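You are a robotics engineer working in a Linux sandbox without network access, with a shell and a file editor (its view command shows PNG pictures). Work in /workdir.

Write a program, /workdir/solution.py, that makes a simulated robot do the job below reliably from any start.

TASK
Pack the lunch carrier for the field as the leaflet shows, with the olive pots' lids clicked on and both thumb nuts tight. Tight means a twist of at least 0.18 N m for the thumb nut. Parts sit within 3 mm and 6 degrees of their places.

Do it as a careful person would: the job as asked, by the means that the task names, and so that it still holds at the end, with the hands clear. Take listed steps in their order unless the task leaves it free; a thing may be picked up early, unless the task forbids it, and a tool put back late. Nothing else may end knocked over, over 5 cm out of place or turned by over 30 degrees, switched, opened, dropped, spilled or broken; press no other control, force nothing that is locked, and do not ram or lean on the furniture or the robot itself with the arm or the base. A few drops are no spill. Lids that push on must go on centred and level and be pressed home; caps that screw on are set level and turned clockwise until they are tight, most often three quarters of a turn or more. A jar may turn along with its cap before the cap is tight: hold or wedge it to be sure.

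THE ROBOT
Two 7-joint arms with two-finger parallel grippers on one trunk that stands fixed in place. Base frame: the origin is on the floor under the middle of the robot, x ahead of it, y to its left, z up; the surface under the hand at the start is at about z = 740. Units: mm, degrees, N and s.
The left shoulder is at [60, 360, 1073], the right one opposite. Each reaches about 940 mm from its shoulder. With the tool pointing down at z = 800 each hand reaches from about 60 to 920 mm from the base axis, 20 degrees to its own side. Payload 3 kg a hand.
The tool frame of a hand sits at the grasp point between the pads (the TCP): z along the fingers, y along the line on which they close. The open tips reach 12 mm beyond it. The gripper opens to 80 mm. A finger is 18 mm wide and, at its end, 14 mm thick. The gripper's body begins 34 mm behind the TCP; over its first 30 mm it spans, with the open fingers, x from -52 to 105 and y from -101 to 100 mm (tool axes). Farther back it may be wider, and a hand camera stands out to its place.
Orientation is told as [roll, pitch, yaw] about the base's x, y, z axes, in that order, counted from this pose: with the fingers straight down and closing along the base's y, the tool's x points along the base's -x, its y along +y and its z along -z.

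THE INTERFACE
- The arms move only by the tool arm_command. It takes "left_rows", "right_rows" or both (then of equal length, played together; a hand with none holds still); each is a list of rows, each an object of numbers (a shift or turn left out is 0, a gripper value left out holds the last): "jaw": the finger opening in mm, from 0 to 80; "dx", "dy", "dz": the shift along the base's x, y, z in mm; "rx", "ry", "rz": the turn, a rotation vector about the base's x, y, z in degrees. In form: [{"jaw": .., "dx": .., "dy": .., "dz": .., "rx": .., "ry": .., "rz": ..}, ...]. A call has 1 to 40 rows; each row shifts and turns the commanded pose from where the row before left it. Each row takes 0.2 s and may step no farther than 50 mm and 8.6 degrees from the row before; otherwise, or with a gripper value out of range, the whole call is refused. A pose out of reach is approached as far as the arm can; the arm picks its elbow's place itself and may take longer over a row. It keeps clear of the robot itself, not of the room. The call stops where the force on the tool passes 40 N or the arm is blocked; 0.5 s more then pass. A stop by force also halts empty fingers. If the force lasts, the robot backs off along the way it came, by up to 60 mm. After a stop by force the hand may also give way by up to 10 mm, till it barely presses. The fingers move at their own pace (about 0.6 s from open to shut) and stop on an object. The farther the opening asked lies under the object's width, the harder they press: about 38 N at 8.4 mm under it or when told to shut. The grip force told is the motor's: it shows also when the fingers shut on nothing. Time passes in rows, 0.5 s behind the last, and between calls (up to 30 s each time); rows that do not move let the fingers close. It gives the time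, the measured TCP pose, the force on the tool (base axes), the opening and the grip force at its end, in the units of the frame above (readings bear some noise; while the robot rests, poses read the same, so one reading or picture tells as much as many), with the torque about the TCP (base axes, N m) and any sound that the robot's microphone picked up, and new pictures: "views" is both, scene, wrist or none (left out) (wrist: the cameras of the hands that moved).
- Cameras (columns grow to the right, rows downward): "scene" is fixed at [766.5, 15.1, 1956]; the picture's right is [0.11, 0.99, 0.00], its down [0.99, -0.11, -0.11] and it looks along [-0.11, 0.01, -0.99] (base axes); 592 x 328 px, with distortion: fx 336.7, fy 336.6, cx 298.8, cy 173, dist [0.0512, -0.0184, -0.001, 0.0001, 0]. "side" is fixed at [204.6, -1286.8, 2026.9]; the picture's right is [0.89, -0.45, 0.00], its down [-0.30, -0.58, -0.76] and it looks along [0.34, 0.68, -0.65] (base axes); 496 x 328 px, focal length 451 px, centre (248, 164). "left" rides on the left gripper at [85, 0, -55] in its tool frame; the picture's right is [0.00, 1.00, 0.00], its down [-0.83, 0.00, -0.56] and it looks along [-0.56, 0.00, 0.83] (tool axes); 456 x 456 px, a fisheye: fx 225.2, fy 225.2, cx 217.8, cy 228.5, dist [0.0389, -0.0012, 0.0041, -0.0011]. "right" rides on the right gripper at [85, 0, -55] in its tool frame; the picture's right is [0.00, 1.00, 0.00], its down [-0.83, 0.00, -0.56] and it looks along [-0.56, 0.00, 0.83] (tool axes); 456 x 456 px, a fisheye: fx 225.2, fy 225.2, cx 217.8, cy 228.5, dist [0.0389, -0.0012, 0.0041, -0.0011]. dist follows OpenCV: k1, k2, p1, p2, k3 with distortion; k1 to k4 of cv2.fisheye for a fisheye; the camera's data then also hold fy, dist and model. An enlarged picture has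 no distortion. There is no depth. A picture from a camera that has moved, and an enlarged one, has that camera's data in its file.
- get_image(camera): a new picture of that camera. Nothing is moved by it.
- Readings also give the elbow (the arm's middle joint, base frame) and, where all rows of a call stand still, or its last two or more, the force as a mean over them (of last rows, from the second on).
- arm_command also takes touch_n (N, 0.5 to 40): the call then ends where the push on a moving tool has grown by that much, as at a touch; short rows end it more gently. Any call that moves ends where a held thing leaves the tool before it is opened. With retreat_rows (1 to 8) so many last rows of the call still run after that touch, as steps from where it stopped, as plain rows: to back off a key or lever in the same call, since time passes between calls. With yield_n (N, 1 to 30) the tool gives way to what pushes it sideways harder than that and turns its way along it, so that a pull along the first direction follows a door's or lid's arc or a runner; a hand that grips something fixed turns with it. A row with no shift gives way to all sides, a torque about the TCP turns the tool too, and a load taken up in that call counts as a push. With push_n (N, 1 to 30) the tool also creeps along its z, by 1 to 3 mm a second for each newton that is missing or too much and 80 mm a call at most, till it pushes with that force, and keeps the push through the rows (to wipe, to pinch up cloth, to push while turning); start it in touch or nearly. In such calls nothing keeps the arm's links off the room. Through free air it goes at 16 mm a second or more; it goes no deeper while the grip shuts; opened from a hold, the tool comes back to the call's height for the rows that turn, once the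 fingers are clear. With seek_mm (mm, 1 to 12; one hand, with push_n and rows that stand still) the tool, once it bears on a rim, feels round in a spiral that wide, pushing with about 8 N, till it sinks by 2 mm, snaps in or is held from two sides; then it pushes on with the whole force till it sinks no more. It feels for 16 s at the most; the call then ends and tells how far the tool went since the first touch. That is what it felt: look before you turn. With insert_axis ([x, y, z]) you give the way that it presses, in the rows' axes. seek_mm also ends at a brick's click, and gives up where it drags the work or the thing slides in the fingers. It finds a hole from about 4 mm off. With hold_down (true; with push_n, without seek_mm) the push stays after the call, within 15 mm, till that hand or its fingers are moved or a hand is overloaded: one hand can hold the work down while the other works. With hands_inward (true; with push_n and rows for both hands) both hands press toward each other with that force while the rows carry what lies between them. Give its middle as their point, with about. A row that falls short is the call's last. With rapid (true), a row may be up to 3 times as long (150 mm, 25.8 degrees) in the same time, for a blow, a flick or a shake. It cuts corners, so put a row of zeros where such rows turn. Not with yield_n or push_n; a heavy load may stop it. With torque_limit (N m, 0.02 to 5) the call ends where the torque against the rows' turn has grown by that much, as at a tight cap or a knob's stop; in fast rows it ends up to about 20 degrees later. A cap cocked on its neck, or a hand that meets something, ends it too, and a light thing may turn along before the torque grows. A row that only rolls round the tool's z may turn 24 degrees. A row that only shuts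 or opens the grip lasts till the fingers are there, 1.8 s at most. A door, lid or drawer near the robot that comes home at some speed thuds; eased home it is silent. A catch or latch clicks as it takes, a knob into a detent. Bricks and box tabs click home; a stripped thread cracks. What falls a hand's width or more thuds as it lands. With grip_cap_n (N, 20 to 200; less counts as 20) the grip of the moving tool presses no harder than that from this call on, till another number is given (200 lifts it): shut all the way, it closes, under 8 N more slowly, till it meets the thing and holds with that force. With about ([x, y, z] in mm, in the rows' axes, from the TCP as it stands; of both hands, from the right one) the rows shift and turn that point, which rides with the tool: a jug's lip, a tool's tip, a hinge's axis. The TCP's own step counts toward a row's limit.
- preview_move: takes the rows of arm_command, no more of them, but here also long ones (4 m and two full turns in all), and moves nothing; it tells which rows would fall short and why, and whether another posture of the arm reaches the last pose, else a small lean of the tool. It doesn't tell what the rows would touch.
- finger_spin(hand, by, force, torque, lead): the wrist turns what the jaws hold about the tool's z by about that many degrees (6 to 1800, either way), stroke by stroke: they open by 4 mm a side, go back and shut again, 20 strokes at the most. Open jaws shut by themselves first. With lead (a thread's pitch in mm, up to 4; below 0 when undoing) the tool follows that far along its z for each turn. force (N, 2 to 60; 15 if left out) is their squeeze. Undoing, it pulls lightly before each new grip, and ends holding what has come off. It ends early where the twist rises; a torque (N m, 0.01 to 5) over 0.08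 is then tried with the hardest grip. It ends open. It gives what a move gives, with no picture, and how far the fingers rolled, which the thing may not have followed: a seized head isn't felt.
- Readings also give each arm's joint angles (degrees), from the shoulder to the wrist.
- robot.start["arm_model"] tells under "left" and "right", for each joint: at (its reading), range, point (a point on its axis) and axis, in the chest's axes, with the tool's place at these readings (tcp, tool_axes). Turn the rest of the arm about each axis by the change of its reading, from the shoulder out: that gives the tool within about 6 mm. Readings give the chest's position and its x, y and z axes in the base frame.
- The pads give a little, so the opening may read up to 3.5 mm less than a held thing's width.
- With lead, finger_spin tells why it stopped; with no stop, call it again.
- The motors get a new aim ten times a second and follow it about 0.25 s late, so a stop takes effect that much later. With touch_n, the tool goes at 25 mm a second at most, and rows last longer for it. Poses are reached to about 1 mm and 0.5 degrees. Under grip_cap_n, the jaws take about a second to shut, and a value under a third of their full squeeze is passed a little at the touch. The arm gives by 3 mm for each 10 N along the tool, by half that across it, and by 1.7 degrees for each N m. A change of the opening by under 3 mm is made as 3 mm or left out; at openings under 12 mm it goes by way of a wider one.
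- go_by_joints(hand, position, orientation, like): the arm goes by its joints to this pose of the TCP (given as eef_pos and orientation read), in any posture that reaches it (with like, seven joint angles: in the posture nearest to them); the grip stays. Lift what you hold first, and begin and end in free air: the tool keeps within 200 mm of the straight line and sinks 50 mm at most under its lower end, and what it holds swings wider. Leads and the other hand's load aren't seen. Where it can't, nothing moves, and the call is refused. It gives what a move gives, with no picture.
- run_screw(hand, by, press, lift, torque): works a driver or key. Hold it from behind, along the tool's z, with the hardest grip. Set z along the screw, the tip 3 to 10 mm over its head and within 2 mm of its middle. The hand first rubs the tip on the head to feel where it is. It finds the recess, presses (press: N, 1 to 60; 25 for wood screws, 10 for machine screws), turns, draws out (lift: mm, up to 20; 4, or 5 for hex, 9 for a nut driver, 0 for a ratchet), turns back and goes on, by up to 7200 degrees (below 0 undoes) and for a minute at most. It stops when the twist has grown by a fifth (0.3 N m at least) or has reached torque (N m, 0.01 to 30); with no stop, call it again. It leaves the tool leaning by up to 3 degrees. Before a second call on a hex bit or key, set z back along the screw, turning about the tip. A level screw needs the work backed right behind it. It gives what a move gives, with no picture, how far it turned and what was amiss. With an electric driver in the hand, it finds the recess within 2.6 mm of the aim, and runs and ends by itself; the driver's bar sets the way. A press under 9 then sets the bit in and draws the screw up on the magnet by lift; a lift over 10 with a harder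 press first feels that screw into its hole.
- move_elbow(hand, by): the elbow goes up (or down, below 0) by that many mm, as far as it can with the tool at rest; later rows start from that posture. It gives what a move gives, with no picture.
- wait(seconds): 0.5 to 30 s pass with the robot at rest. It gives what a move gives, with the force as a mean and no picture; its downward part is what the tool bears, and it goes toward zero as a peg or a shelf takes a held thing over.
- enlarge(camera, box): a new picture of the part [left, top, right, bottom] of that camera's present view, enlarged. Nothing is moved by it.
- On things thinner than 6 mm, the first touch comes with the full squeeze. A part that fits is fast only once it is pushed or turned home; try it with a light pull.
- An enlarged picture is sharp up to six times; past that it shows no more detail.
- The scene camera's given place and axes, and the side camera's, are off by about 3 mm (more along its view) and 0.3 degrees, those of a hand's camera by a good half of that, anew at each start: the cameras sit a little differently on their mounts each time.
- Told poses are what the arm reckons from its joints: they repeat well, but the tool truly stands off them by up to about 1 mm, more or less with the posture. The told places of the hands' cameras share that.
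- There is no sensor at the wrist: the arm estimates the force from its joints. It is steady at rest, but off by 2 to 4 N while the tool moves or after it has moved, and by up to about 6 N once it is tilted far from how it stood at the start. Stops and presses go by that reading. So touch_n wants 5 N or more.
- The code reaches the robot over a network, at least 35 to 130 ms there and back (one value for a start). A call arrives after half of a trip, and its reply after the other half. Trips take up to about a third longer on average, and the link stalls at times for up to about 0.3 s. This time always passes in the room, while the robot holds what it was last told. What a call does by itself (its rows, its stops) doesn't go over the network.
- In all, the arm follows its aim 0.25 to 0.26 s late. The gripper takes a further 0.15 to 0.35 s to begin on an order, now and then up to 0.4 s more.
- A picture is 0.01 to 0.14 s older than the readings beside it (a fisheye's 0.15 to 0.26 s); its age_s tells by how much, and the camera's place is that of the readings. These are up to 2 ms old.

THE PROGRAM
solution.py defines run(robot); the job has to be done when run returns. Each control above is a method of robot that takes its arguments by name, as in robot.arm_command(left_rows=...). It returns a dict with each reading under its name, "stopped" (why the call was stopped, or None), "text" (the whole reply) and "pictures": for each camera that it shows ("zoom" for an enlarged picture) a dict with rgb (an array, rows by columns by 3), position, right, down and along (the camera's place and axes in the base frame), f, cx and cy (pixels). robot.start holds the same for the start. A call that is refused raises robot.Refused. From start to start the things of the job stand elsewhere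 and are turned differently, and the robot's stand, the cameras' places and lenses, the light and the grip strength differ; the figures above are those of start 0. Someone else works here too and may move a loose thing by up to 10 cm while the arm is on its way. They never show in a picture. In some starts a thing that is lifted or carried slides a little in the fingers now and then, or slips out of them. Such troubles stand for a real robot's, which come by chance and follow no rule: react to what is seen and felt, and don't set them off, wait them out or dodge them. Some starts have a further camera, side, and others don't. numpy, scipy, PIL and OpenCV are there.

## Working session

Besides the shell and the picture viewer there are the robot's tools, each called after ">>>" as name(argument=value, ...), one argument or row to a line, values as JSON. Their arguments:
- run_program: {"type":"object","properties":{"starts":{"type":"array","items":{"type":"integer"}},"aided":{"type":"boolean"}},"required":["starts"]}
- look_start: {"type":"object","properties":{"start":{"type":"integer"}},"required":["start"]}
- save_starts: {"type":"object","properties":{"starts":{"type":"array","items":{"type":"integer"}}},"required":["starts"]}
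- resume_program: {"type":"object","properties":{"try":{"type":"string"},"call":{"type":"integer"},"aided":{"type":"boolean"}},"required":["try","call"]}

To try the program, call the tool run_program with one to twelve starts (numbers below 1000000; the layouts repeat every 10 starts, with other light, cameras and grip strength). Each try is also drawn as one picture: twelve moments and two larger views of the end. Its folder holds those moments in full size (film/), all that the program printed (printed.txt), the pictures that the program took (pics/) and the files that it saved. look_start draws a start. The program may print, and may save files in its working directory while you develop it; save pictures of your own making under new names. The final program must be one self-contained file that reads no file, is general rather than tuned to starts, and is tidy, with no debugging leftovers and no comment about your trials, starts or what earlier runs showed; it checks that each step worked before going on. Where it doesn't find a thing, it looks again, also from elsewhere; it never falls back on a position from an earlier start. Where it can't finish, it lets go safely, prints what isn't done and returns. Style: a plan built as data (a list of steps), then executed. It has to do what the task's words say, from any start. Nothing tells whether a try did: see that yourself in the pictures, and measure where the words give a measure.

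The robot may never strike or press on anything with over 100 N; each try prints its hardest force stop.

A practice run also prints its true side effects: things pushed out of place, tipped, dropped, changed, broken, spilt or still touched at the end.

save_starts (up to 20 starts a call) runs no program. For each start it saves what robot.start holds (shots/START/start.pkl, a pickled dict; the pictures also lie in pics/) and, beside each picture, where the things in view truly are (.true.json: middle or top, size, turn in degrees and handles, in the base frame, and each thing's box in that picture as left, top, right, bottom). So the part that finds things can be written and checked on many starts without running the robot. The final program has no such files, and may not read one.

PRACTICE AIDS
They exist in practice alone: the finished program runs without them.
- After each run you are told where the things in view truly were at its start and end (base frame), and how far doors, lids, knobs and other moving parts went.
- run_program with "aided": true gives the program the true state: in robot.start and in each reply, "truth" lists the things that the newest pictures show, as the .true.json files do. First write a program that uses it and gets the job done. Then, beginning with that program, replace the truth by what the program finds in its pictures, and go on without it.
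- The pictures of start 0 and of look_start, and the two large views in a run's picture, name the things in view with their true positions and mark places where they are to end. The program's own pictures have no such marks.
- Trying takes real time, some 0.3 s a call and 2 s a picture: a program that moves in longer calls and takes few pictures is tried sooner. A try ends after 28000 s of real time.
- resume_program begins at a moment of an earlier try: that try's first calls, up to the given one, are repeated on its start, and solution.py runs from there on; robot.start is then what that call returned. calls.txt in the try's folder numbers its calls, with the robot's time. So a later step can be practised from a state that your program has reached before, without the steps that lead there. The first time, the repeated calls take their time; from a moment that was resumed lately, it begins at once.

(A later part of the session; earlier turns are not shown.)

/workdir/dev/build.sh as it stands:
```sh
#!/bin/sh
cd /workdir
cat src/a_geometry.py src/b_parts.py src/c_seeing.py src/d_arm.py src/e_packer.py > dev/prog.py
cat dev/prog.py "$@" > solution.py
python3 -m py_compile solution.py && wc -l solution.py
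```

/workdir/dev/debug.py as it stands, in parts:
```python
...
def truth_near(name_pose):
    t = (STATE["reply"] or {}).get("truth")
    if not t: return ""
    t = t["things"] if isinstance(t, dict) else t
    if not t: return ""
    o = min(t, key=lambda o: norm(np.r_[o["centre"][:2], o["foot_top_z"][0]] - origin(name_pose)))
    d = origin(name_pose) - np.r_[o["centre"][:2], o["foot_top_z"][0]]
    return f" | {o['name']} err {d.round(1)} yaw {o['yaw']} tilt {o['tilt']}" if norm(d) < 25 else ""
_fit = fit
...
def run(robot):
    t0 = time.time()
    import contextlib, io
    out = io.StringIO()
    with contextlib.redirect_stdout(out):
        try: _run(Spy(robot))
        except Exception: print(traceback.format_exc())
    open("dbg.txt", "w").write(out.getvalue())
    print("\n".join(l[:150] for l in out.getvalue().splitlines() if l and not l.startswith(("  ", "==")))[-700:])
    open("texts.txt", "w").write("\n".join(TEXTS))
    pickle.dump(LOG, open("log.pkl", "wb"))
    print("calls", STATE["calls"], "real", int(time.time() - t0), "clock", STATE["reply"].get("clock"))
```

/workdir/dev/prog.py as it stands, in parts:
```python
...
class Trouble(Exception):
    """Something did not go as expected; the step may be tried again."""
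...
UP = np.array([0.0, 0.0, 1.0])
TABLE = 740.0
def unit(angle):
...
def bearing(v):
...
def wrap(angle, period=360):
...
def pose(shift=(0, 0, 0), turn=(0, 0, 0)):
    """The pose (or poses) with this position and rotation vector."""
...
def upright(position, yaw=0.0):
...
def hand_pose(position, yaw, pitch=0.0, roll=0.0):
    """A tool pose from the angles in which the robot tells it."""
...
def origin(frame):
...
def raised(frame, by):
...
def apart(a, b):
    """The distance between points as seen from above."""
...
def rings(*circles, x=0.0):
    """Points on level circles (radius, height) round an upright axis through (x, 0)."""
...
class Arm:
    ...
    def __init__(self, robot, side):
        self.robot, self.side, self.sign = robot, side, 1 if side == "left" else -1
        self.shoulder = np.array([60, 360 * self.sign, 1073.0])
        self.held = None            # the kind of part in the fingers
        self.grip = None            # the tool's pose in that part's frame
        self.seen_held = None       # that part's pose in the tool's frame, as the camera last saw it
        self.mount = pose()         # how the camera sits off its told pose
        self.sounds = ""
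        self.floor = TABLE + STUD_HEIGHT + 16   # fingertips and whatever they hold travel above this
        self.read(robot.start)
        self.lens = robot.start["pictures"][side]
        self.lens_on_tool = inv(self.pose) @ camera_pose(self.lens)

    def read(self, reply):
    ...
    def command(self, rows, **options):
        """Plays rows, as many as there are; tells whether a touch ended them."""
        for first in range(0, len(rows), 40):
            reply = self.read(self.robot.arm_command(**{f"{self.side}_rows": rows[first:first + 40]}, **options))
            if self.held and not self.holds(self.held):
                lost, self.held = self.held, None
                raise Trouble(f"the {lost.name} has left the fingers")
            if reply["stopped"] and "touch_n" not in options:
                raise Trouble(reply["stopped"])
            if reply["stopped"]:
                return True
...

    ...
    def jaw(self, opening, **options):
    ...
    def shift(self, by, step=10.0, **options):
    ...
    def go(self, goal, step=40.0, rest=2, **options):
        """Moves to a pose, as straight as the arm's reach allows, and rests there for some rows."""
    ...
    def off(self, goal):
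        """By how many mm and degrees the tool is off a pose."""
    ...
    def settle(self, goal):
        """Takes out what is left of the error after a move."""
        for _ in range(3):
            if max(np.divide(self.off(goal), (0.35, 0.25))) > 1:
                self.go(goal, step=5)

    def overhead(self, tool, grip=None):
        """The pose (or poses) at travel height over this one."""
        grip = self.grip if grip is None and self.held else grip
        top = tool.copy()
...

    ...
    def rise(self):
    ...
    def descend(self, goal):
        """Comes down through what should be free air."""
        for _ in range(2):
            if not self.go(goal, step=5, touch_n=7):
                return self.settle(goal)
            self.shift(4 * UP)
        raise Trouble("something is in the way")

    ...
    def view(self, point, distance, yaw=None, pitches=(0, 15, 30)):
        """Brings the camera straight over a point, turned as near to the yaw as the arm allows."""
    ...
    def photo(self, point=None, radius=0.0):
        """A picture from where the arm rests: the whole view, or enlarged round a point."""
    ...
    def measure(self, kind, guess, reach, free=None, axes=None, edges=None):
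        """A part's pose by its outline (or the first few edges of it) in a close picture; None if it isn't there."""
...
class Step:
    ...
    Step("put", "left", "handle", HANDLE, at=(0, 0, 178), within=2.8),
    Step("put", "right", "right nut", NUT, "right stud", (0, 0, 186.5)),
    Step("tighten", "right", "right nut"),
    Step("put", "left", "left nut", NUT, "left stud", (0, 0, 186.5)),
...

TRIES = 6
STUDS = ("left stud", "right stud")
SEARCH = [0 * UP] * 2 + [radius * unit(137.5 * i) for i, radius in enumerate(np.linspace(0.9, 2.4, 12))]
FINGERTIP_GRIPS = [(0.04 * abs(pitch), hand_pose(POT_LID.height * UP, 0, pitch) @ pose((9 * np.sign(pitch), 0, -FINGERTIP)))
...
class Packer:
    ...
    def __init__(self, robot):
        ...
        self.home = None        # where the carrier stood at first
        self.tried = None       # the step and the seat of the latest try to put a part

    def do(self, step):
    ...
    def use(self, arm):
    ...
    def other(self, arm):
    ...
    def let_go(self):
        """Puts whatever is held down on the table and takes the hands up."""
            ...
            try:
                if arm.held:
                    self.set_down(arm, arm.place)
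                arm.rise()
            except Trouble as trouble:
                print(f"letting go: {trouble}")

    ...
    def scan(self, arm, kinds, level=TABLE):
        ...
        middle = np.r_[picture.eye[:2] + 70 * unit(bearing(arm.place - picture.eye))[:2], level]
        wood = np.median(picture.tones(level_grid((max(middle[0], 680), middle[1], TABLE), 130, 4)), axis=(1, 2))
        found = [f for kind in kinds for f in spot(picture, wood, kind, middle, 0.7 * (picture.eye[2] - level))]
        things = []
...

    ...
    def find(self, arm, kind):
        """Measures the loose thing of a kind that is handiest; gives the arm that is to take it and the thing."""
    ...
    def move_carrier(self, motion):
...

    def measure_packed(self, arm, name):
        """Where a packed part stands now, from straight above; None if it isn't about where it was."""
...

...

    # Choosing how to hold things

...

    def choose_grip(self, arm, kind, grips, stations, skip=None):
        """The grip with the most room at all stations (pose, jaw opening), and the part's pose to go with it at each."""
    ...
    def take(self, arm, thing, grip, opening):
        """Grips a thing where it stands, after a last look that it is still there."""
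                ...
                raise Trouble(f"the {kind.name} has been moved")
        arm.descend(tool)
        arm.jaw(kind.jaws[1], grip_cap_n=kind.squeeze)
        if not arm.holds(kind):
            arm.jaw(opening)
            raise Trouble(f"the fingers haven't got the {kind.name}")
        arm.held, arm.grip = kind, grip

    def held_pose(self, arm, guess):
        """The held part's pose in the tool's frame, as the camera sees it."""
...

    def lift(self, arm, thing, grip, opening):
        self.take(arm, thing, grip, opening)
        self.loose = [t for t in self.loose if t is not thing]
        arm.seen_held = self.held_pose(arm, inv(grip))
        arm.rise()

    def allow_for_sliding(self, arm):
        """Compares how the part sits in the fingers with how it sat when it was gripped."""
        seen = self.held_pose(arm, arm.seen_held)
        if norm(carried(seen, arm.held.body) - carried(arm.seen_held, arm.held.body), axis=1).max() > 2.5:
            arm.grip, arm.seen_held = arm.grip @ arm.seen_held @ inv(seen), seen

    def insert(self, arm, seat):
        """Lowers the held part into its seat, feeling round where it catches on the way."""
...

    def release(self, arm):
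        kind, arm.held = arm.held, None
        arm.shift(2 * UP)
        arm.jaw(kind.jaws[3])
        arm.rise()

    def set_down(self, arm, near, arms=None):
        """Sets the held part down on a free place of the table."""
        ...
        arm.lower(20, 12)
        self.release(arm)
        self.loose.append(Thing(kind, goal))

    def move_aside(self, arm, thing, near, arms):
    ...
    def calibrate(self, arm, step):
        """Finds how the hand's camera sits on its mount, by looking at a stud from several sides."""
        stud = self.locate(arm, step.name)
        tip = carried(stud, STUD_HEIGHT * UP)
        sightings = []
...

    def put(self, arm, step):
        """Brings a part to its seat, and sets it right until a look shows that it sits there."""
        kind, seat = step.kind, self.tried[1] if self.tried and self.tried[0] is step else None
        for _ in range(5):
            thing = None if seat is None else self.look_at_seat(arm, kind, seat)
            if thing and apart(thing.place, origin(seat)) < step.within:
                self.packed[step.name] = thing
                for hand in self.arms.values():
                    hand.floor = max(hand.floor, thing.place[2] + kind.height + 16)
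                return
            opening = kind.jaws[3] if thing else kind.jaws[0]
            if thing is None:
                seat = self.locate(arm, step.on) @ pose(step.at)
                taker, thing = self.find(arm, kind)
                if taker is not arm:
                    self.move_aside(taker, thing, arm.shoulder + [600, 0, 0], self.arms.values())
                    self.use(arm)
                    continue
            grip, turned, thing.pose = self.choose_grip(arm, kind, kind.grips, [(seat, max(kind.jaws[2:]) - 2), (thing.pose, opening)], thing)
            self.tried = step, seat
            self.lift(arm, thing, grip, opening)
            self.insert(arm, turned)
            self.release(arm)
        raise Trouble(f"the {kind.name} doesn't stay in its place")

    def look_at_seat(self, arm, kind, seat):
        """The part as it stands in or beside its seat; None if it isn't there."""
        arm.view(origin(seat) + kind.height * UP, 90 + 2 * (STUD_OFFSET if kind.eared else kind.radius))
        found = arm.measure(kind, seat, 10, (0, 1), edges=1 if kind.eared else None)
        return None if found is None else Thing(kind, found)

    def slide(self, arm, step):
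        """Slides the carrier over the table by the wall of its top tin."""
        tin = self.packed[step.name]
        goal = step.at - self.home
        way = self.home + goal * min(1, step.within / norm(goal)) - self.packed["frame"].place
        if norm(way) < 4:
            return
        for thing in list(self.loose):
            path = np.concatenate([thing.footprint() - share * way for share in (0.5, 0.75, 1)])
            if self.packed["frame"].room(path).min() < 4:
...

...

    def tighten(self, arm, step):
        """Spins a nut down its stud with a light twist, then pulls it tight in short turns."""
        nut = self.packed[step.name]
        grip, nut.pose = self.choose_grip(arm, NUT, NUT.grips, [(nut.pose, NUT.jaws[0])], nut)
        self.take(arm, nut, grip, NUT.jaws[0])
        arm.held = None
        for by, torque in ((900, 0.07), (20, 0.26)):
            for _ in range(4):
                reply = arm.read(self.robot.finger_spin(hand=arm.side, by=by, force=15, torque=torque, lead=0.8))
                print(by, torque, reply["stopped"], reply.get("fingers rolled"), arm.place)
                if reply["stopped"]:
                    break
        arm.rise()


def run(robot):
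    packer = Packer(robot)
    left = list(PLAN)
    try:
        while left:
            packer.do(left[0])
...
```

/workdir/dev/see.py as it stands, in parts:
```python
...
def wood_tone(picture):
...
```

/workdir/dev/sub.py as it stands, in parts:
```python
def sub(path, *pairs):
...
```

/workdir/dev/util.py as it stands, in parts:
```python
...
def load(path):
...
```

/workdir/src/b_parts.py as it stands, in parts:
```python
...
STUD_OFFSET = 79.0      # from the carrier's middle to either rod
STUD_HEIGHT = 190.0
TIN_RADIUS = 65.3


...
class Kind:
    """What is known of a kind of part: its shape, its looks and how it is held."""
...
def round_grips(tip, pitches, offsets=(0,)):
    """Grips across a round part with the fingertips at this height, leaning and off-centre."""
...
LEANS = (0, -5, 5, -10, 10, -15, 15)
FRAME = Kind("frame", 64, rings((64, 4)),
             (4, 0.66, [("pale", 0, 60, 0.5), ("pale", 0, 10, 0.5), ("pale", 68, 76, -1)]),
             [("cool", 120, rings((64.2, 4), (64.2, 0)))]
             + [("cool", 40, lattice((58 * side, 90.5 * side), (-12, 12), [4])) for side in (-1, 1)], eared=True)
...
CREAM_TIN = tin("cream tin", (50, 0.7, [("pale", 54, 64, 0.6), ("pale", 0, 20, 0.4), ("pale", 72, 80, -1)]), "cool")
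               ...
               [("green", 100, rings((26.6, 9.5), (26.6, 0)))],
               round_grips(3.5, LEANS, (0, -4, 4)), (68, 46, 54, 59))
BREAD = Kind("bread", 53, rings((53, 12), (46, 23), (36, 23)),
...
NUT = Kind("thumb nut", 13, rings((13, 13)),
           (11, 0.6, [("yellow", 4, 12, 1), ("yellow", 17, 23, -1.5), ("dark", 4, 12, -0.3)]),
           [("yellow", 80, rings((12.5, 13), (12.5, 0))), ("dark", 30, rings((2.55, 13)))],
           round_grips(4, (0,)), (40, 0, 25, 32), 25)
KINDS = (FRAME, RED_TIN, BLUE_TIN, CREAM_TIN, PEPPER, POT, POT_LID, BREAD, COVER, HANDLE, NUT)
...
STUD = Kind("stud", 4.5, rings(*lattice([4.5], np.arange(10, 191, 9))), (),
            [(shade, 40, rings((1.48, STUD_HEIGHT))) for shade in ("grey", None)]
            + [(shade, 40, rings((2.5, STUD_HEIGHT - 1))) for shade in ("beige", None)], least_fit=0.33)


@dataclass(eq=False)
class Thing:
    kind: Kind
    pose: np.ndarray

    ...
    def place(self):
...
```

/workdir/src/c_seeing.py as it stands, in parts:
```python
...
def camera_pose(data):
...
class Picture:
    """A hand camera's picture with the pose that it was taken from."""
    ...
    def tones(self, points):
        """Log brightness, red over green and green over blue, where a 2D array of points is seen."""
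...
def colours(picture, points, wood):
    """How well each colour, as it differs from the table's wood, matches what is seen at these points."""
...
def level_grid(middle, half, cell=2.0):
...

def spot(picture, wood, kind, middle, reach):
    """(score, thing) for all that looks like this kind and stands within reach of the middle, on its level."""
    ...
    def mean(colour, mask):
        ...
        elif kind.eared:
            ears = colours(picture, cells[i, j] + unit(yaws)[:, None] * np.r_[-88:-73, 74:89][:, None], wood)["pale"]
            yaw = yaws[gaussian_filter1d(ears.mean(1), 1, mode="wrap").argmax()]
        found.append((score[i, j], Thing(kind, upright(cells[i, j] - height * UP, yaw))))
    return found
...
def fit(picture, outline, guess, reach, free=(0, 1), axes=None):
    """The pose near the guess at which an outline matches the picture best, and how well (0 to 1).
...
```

```bash
cd /workdir/dev; python3 - <<'E'
from sub import sub
sub('b_parts.py',
('least_fit=0.33)','least_fit=0.32)'),
('round_grips(4, (0,)), (40, 0, 25, 32), 25)','round_grips(4, (0,)), (40, 0, 25, 32), 25, least_fit=0.45)'),
('round_grips(3.5, LEANS, (0, -4, 4)), (68, 46, 54, 59))','round_grips(3.5, LEANS, (0, -4, 4)), (68, 46, 54, 59), least_fit=0.4)'),
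)
sub('d_arm.py',
('''        self.grip = None            # the tool's pose in that part's frame
''','''        self.grip = None            # the tool's pose in that part's frame, while it is carried
'''),
('''                lost, self.held = self.held, None
''','''                lost, self.held, self.grip = self.held, None, None
'''),
('grip = self.grip if grip is None and self.held else grip','grip = self.grip if grip is None else grip'),
('''            if not self.go(goal, step=5, touch_n=7):
                return self.settle(goal)
''','''            if not self.go(goal, step=5, touch_n=7):
                return
'''),
('max(np.divide(self.off(goal), (0.35, 0.25))) > 1','max(np.divide(self.off(goal), (0.5, 0.35))) > 1'),
)
sub('e_packer.py',
('''        self.tried = None       # the step and the seat of the latest try to put a part
''','''        self.tried = None       # the step whose part was last brought to its seat
'''),
('STUDS = ("left stud", "right stud")\n',''),
('''                if arm.held:
                    self.set_down(arm, arm.place)
                arm.rise()
''','''                if arm.grip is not None:
                    self.set_down(arm, arm.place)
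                if arm.held:
                    self.release(arm)
                arm.rise()
'''),
(('    def measure_packed(','    # Choosing how to hold'),'''    def measure_packed(self, arm, thing, reach=10):
        """Where a part of the carrier stands now, from straight above; None if it isn't about where it was."""
        kind = thing.kind
        arm.view(thing.place + kind.height * UP, 90 + 2 * kind.radius)
        found = arm.measure(kind, thing.pose, reach, (0, 1), edges=1 if kind.eared else None)
        if found is None and kind is STUD:
            nut = arm.measure(NUT, raised(thing.pose, NUT_SEAT), reach)
            return None if nut is None else raised(nut, -NUT_SEAT)
        return found

    def locate(self, arm, name):
        """Measures a packed part where it stands now; if it has moved, the carrier as well."""
        thing = self.packed[name]
        found = None if thing.kind is FRAME else self.measure_packed(arm, thing)
        if found is None or apart(origin(found), thing.place) > 1.5:
            self.locate_carrier(arm)
            if thing.kind in (FRAME, STUD):
                return
            found = self.measure_packed(arm, thing) if found is None else upright(origin(found), bearing(thing.pose[:3, 0]))
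        if found is None:
            raise Trouble(f"the {name} isn't where it should be")
        thing.pose = found

    def locate_carrier(self, arm):
        """Measures the carrier by its two studs."""
        studs = [self.packed["left stud"], self.packed["right stud"]]
        for _ in range(3):
            left, right = (self.measure_packed(arm, stud) for stud in studs)
            if left is not None and right is not None and abs(apart(origin(left), origin(right)) - 2 * STUD_OFFSET) < 2:
                carrier = upright(origin(left + right) / 2, bearing(origin(right - left)))
                return self.move_carrier(carrier @ inv(self.packed["frame"].pose))
            self.look_for_carrier(arm)
        raise Trouble("the carrier is not to be found")

    def look_for_carrier(self, arm):
        """Seeks the carrier far and wide by its uppermost rim, and its yaw by the metal that stands out from it."""
        top = [t for t in self.packed.values() if t.kind.radius > 60 and t.kind.eared][-1]
        for reach in (110, 20):
            arm.view(top.place, 330)
            picture = arm.photo()
            found, _ = fit(picture, top.kind.outline[:1], top.pose, reach)
            self.move_carrier(found @ inv(top.pose))
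        yaw = ear_yaw(picture, wood_tone(picture, top.place), top.place + top.kind.height * UP)
        self.move_carrier(top.pose @ upright(0 * UP, wrap(yaw - bearing(top.pose[:3, 0]), 180)) @ inv(top.pose))

'''),
('''        wood = np.median(picture.tones(level_grid((max(middle[0], 680), middle[1], TABLE), 130, 4)), axis=(1, 2))
''','''        wood = wood_tone(picture, middle)
'''),
('''        arm.descend(tool)
        arm.jaw(kind.jaws[1], grip_cap_n=kind.squeeze)
''','''        arm.descend(tool)
        arm.settle(tool)
        arm.jaw(kind.jaws[1], grip_cap_n=kind.squeeze)
'''),
('        arm.held, arm.grip = kind, grip\n','        arm.held = kind\n'),
(('    def held_pose(','    def insert('),'''    def lift(self, arm, thing, grip, opening):
        self.take(arm, thing, grip, opening)
        self.loose = [t for t in self.loose if t is not thing]
        arm.grip = grip
        arm.measure(arm.held, arm.pose @ inv(arm.grip), 9, (0, 2, 4), arm.pose)
        arm.rise()

    def allow_for_sliding(self, arm):
        arm.measure(arm.held, arm.pose @ inv(arm.grip), 9, (0, 2, 4), arm.pose)

'''),
('''        kind, arm.held = arm.held, None
        arm.shift(2 * UP)
''','''        kind, carried_here = arm.held, arm.grip is not None
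        arm.held = arm.grip = None
        if carried_here:
            arm.shift(2 * UP)
'''),
('''        stud = self.locate(arm, step.name)
        tip =''','''        stud = self.measure_packed(arm, self.packed[step.name])
        if stud is None:
            self.look_for_carrier(arm)
            raise Trouble("the stud isn't where it should be")
        tip ='''),
(('    def put(self','    def slide('),'''    def put(self, arm, step):
        """Brings a part to its seat, and sets it right until a look shows that it sits there."""
        kind = step.kind
        for _ in range(5):
            thing = self.look_at_seat(arm, step) if self.tried is step else None
            if thing and apart(thing.place, origin(self.seat(step))) < step.within:
                self.packed[step.name] = thing
                for hand in self.arms.values():
                    hand.floor = max(hand.floor, thing.place[2] + kind.height + 16)
                return
            opening = kind.jaws[3] if thing else kind.jaws[0]
            if thing is None:
                self.tried = None
                self.locate(arm, step.on)
                taker, thing = self.find(arm, kind)
                if taker is not arm:
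                    self.move_aside(taker, thing, arm.shoulder + [600, 0, 0], self.arms.values())
                    self.use(arm)
                    continue
            stations = [(self.seat(step), max(kind.jaws[2:]) - 2), (thing.pose, opening)]
            grip, seat, thing.pose = self.choose_grip(arm, kind, kind.grips, stations, thing)
            self.lift(arm, thing, grip, opening)
            self.tried = step
            self.insert(arm, seat)
            self.release(arm)
        raise Trouble(f"the {kind.name} doesn't stay in its place")

    def seat(self, step):
        return self.packed[step.on].pose @ pose(step.at)

    def look_at_seat(self, arm, step):
        """The step's part as it stands in or beside its seat; None if it isn't there."""
        if step.at[2] < self.packed[step.on].kind.height / 2 and not step.kind.eared:
            self.locate(arm, step.on)
        found = self.measure_packed(arm, Thing(step.kind, self.seat(step)))
        if found is None or apart(origin(found), origin(self.seat(step))) > step.within:
            self.locate_carrier(arm)
            found = self.measure_packed(arm, Thing(step.kind, self.seat(step)))
        return None if found is None else Thing(step.kind, found)

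'''),
('''        self.release(arm)
        self.locate(arm, "frame")
''','''        self.release(arm)
        self.locate_carrier(arm)
'''),
('(0, 0, 186.5)),\n    Step("tighten", "right"','(0, 0, NUT_SEAT)),\n    Step("tighten", "right"'),
('(0, 0, 186.5)),\n    Step("tighten", "left"','(0, 0, NUT_SEAT)),\n    Step("tighten", "left"'),
(('    def tighten(','\n\ndef run('),'''    def tighten(self, arm, step):
        """Spins a nut down its stud until it is tight, while the other hand holds the carrier still."""
        nut, helper = self.packed[step.name], self.other(arm)
        self.locate(arm, step.name)
        if HOLD:
            self.use(helper)
            bar_end = Thing(BAR_END, self.packed[f"{helper.side} stud"].pose)
            self.take(helper, bar_end, upright(0 * UP, 90 - 90 * helper.sign) @ BAR_END.grips[0][1], BAR_END.jaws[0])
        grip, turned = self.choose_grip(arm, NUT, NUT.grips, [(nut.pose, NUT.jaws[0])], nut)
        self.take(arm, Thing(NUT, turned), grip, NUT.jaws[0])
        for _ in range(9):
            reply = arm.read(self.robot.finger_spin(hand=arm.side, by=360, force=15, torque=0.26, lead=0.8))
            print("  spin", reply.get("fingers rolled"), reply.get("strokes"), arm.place, reply["clock"], arm.force, reply[helper.side + "_wrist_force"])
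            arm.measure(NUT, nut.pose, 8, (0, 1))
            if reply["stopped"]:
                break
        self.let_go()
        if "torque asked for" not in (reply["stopped"] or ""):
            raise Trouble("the nut isn't tight")
'''),
('TRIES = 6\n','TRIES = 6\nHOLD = True\n'),
)
sub('b_parts.py',
('STUD_HEIGHT = 190.0\n','STUD_HEIGHT = 190.0\nNUT_SEAT = 186.5        # where a nut rests before it is turned\n'),
('\n\n@dataclass(eq=False)\nclass Thing','''
# The end of the handle's bar, from the foot of its stud. The hand leans out of the other one's way.
BAR_END = Kind("handle's end", 12, rings((12, 182)), (), [], [(0, hand_pose((-5, 0, 186), 0, -25))], (44, 0, 24.5, 44), 25)


@dataclass(eq=False)
class Thing'''))
sub('c_seeing.py',
('''            ears = colours(picture, cells[i, j] + unit(yaws)[:, None] * np.r_[-88:-73, 74:89][:, None], wood)["pale"]
            yaw = yaws[gaussian_filter1d(ears.mean(1), 1, mode="wrap").argmax()]
''','''            yaw = ear_yaw(picture, wood, cells[i, j])
'''),
('def spot(picture','''def wood_tone(picture, near):
    return np.median(picture.tones(level_grid((max(near[0], 680), near[1], TABLE), 130, 4)), axis=(1, 2))


def ear_yaw(picture, wood, middle):
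    """The direction in which pale metal stands out on both sides of a rim round this middle."""
    yaws = np.arange(0, 180, 2.0)
    ears = colours(picture, middle + unit(yaws)[:, None] * np.r_[-88:-73, 74:89][:, None], wood)["pale"]
    return yaws[gaussian_filter1d(ears.mean(1), 2.5, mode="wrap").argmax()]


def spot(picture'''))
E
cd ..; python3 - <<'E'
s=open('dev/debug.py').read()
s=s.replace('''def run(robot):
    t0 = time.time()
''','''def run(robot):
    t0 = time.time()
    global HOLD
    HOLD = int(robot.start["left_eef_pos"][0] * 10) % 3 > 0
''')
s=s.replace('''    if not t: return ""
    t = t["things"]''','''    if not t: return ""
    t = t["things"]''')
open('dev/debug.py','w').write(s)
E
dev/build.sh dev/debug.py; python3 -m pyflakes dev/prog.py 2>/dev/null; cat > tmp/c.py <<'E'
import sys; sys.path.insert(0,'/workdir/dev')
from data import *; from prog import *; import json, glob
# wide carrier search on the plain pictures of earlier runs
for run in ('023_start10','023_start12'):
    for f in sorted(glob.glob(f'/workdir/runs/{run}/pics/*_[lr]*.png')):
        d=json.load(open(f[:-3]+'json')); 
        if abs(d['position'][1])<70 and 720<d['position'][0]<840 and d['position'][2]>1060: print(f,d['position'])
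E
python3 tmp/c.py
```

```text
1193 solution.py
/workdir/runs/023_start10/pics/1068_left.png [765.4, -6.6, 1225.3]
/workdir/runs/023_start10/pics/1072_left.png [761.0, -24.2, 1225.5]
/workdir/runs/023_start10/pics/1092_left.png [763.3, -25.0, 1226.0]
/workdir/runs/023_start10/pics/1096_left.png [762.7, -24.1, 1225.1]
/workdir/runs/023_start10/pics/668_left.png [779.8, 5.7, 1175.7]
/workdir/runs/023_start10/pics/675_left.png [781.0, 5.2, 1174.9]
/workdir/runs/023_start12/pics/079_left.png [813.7, 21.7, 1070.6]
/workdir/runs/023_start12/pics/086_left.png [810.4, 22.0, 1069.7]
/workdir/runs/023_start12/pics/093_left.png [809.5, 22.7, 1070.8]
```

```bash
cd /workdir; cat > tmp/c.py <<'E'
import sys; sys.path.insert(0,'/workdir/dev')
from data import *; from prog import *; import json, glob, time
np.set_printoptions(precision=1, suppress=True, linewidth=200)
lens=pickle.load(open('/workdir/shots/10/start.pkl','rb'))['pictures']['left']
for f,k,p in (('023_start10/pics/1068_left',CREAM_TIN,(760,-22,845)),('023_start10/pics/1092_left',CREAM_TIN,(760,-22,845)),('023_start10/pics/668_left',CREAM_TIN,(778,4,845)),('023_start12/pics/079_left',FRAME,(810,20,740))):
    d=json.load(open(f'/workdir/runs/{f}.json')); d['rgb']=cv2.imread(f'/workdir/runs/{f}.png')[...,::-1]; P=Picture(d,camera_pose(d)); out=[]; t0=time.time()
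    for a in range(0,360,60):
        T,s=fit(P,k.outline[:1],upright(p+90*unit(a),-80),110); T,s=fit(P,k.outline[:1],T,20)
        out.append('%.1f/%.2f/%d'%(apart(origin(T),p),s,ear_yaw(P,wood_tone(P,origin(T)),origin(T)+k.height*UP)))
    print(f,out,time.time()-t0)
E
python3 tmp/c.py
```

```text
023_start10/pics/1068_left ['2.4/0.58/88', '2.4/0.58/88', '2.4/0.58/88', '2.4/0.58/88', '2.4/0.58/88', '2.4/0.58/88'] 0.7667665481567383
023_start10/pics/1092_left ['2.8/0.57/88', '2.8/0.57/88', '2.8/0.57/88', '2.8/0.57/88', '2.8/0.57/88', '2.8/0.57/88'] 0.676459550857544
023_start10/pics/668_left ['1.2/0.62/90', '1.2/0.62/90', '1.2/0.62/90', '1.2/0.62/90', '1.2/0.62/90', '1.2/0.62/90'] 0.7304272651672363
023_start12/pics/079_left ['4.3/0.67/90', '4.3/0.67/90', '4.3/0.67/90', '4.3/0.67/90', '4.3/0.67/90', '4.3/0.67/90'] 0.7514255046844482
```

```bash
cd /workdir; python3 - <<'E'
s=open('dev/debug.py').read()
s=s.replace('''    return f" | {o['name']} err {d.round(1)} yaw {o['yaw']} tilt {o['tilt']}" if norm(d) < 25 else ""''','''    extra = "".join(f" || frame {f['centre'][:2]} {f['yaw']}" for f in t if f["name"] == "carrier frame" and STATE["step"].startswith("tighten"))
    return (f" | err {d.round(1)} yaw {o['yaw']} tilt {o['tilt']}" if norm(d) < 25 else "") + extra''')
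s=s.replace('''    print("\\n".join(l[:150] for l in out.getvalue().splitlines() if l and not l.startswith(("  ", "==")))[-700:])''','''    print("\\n".join(l[:110] for l in out.getvalue().splitlines() if l and not l.startswith(("  ", "==")))[-450:])''')
open('dev/debug.py','w').write(s)
E
dev/build.sh dev/debug.py
```

```text
1194 solution.py
```

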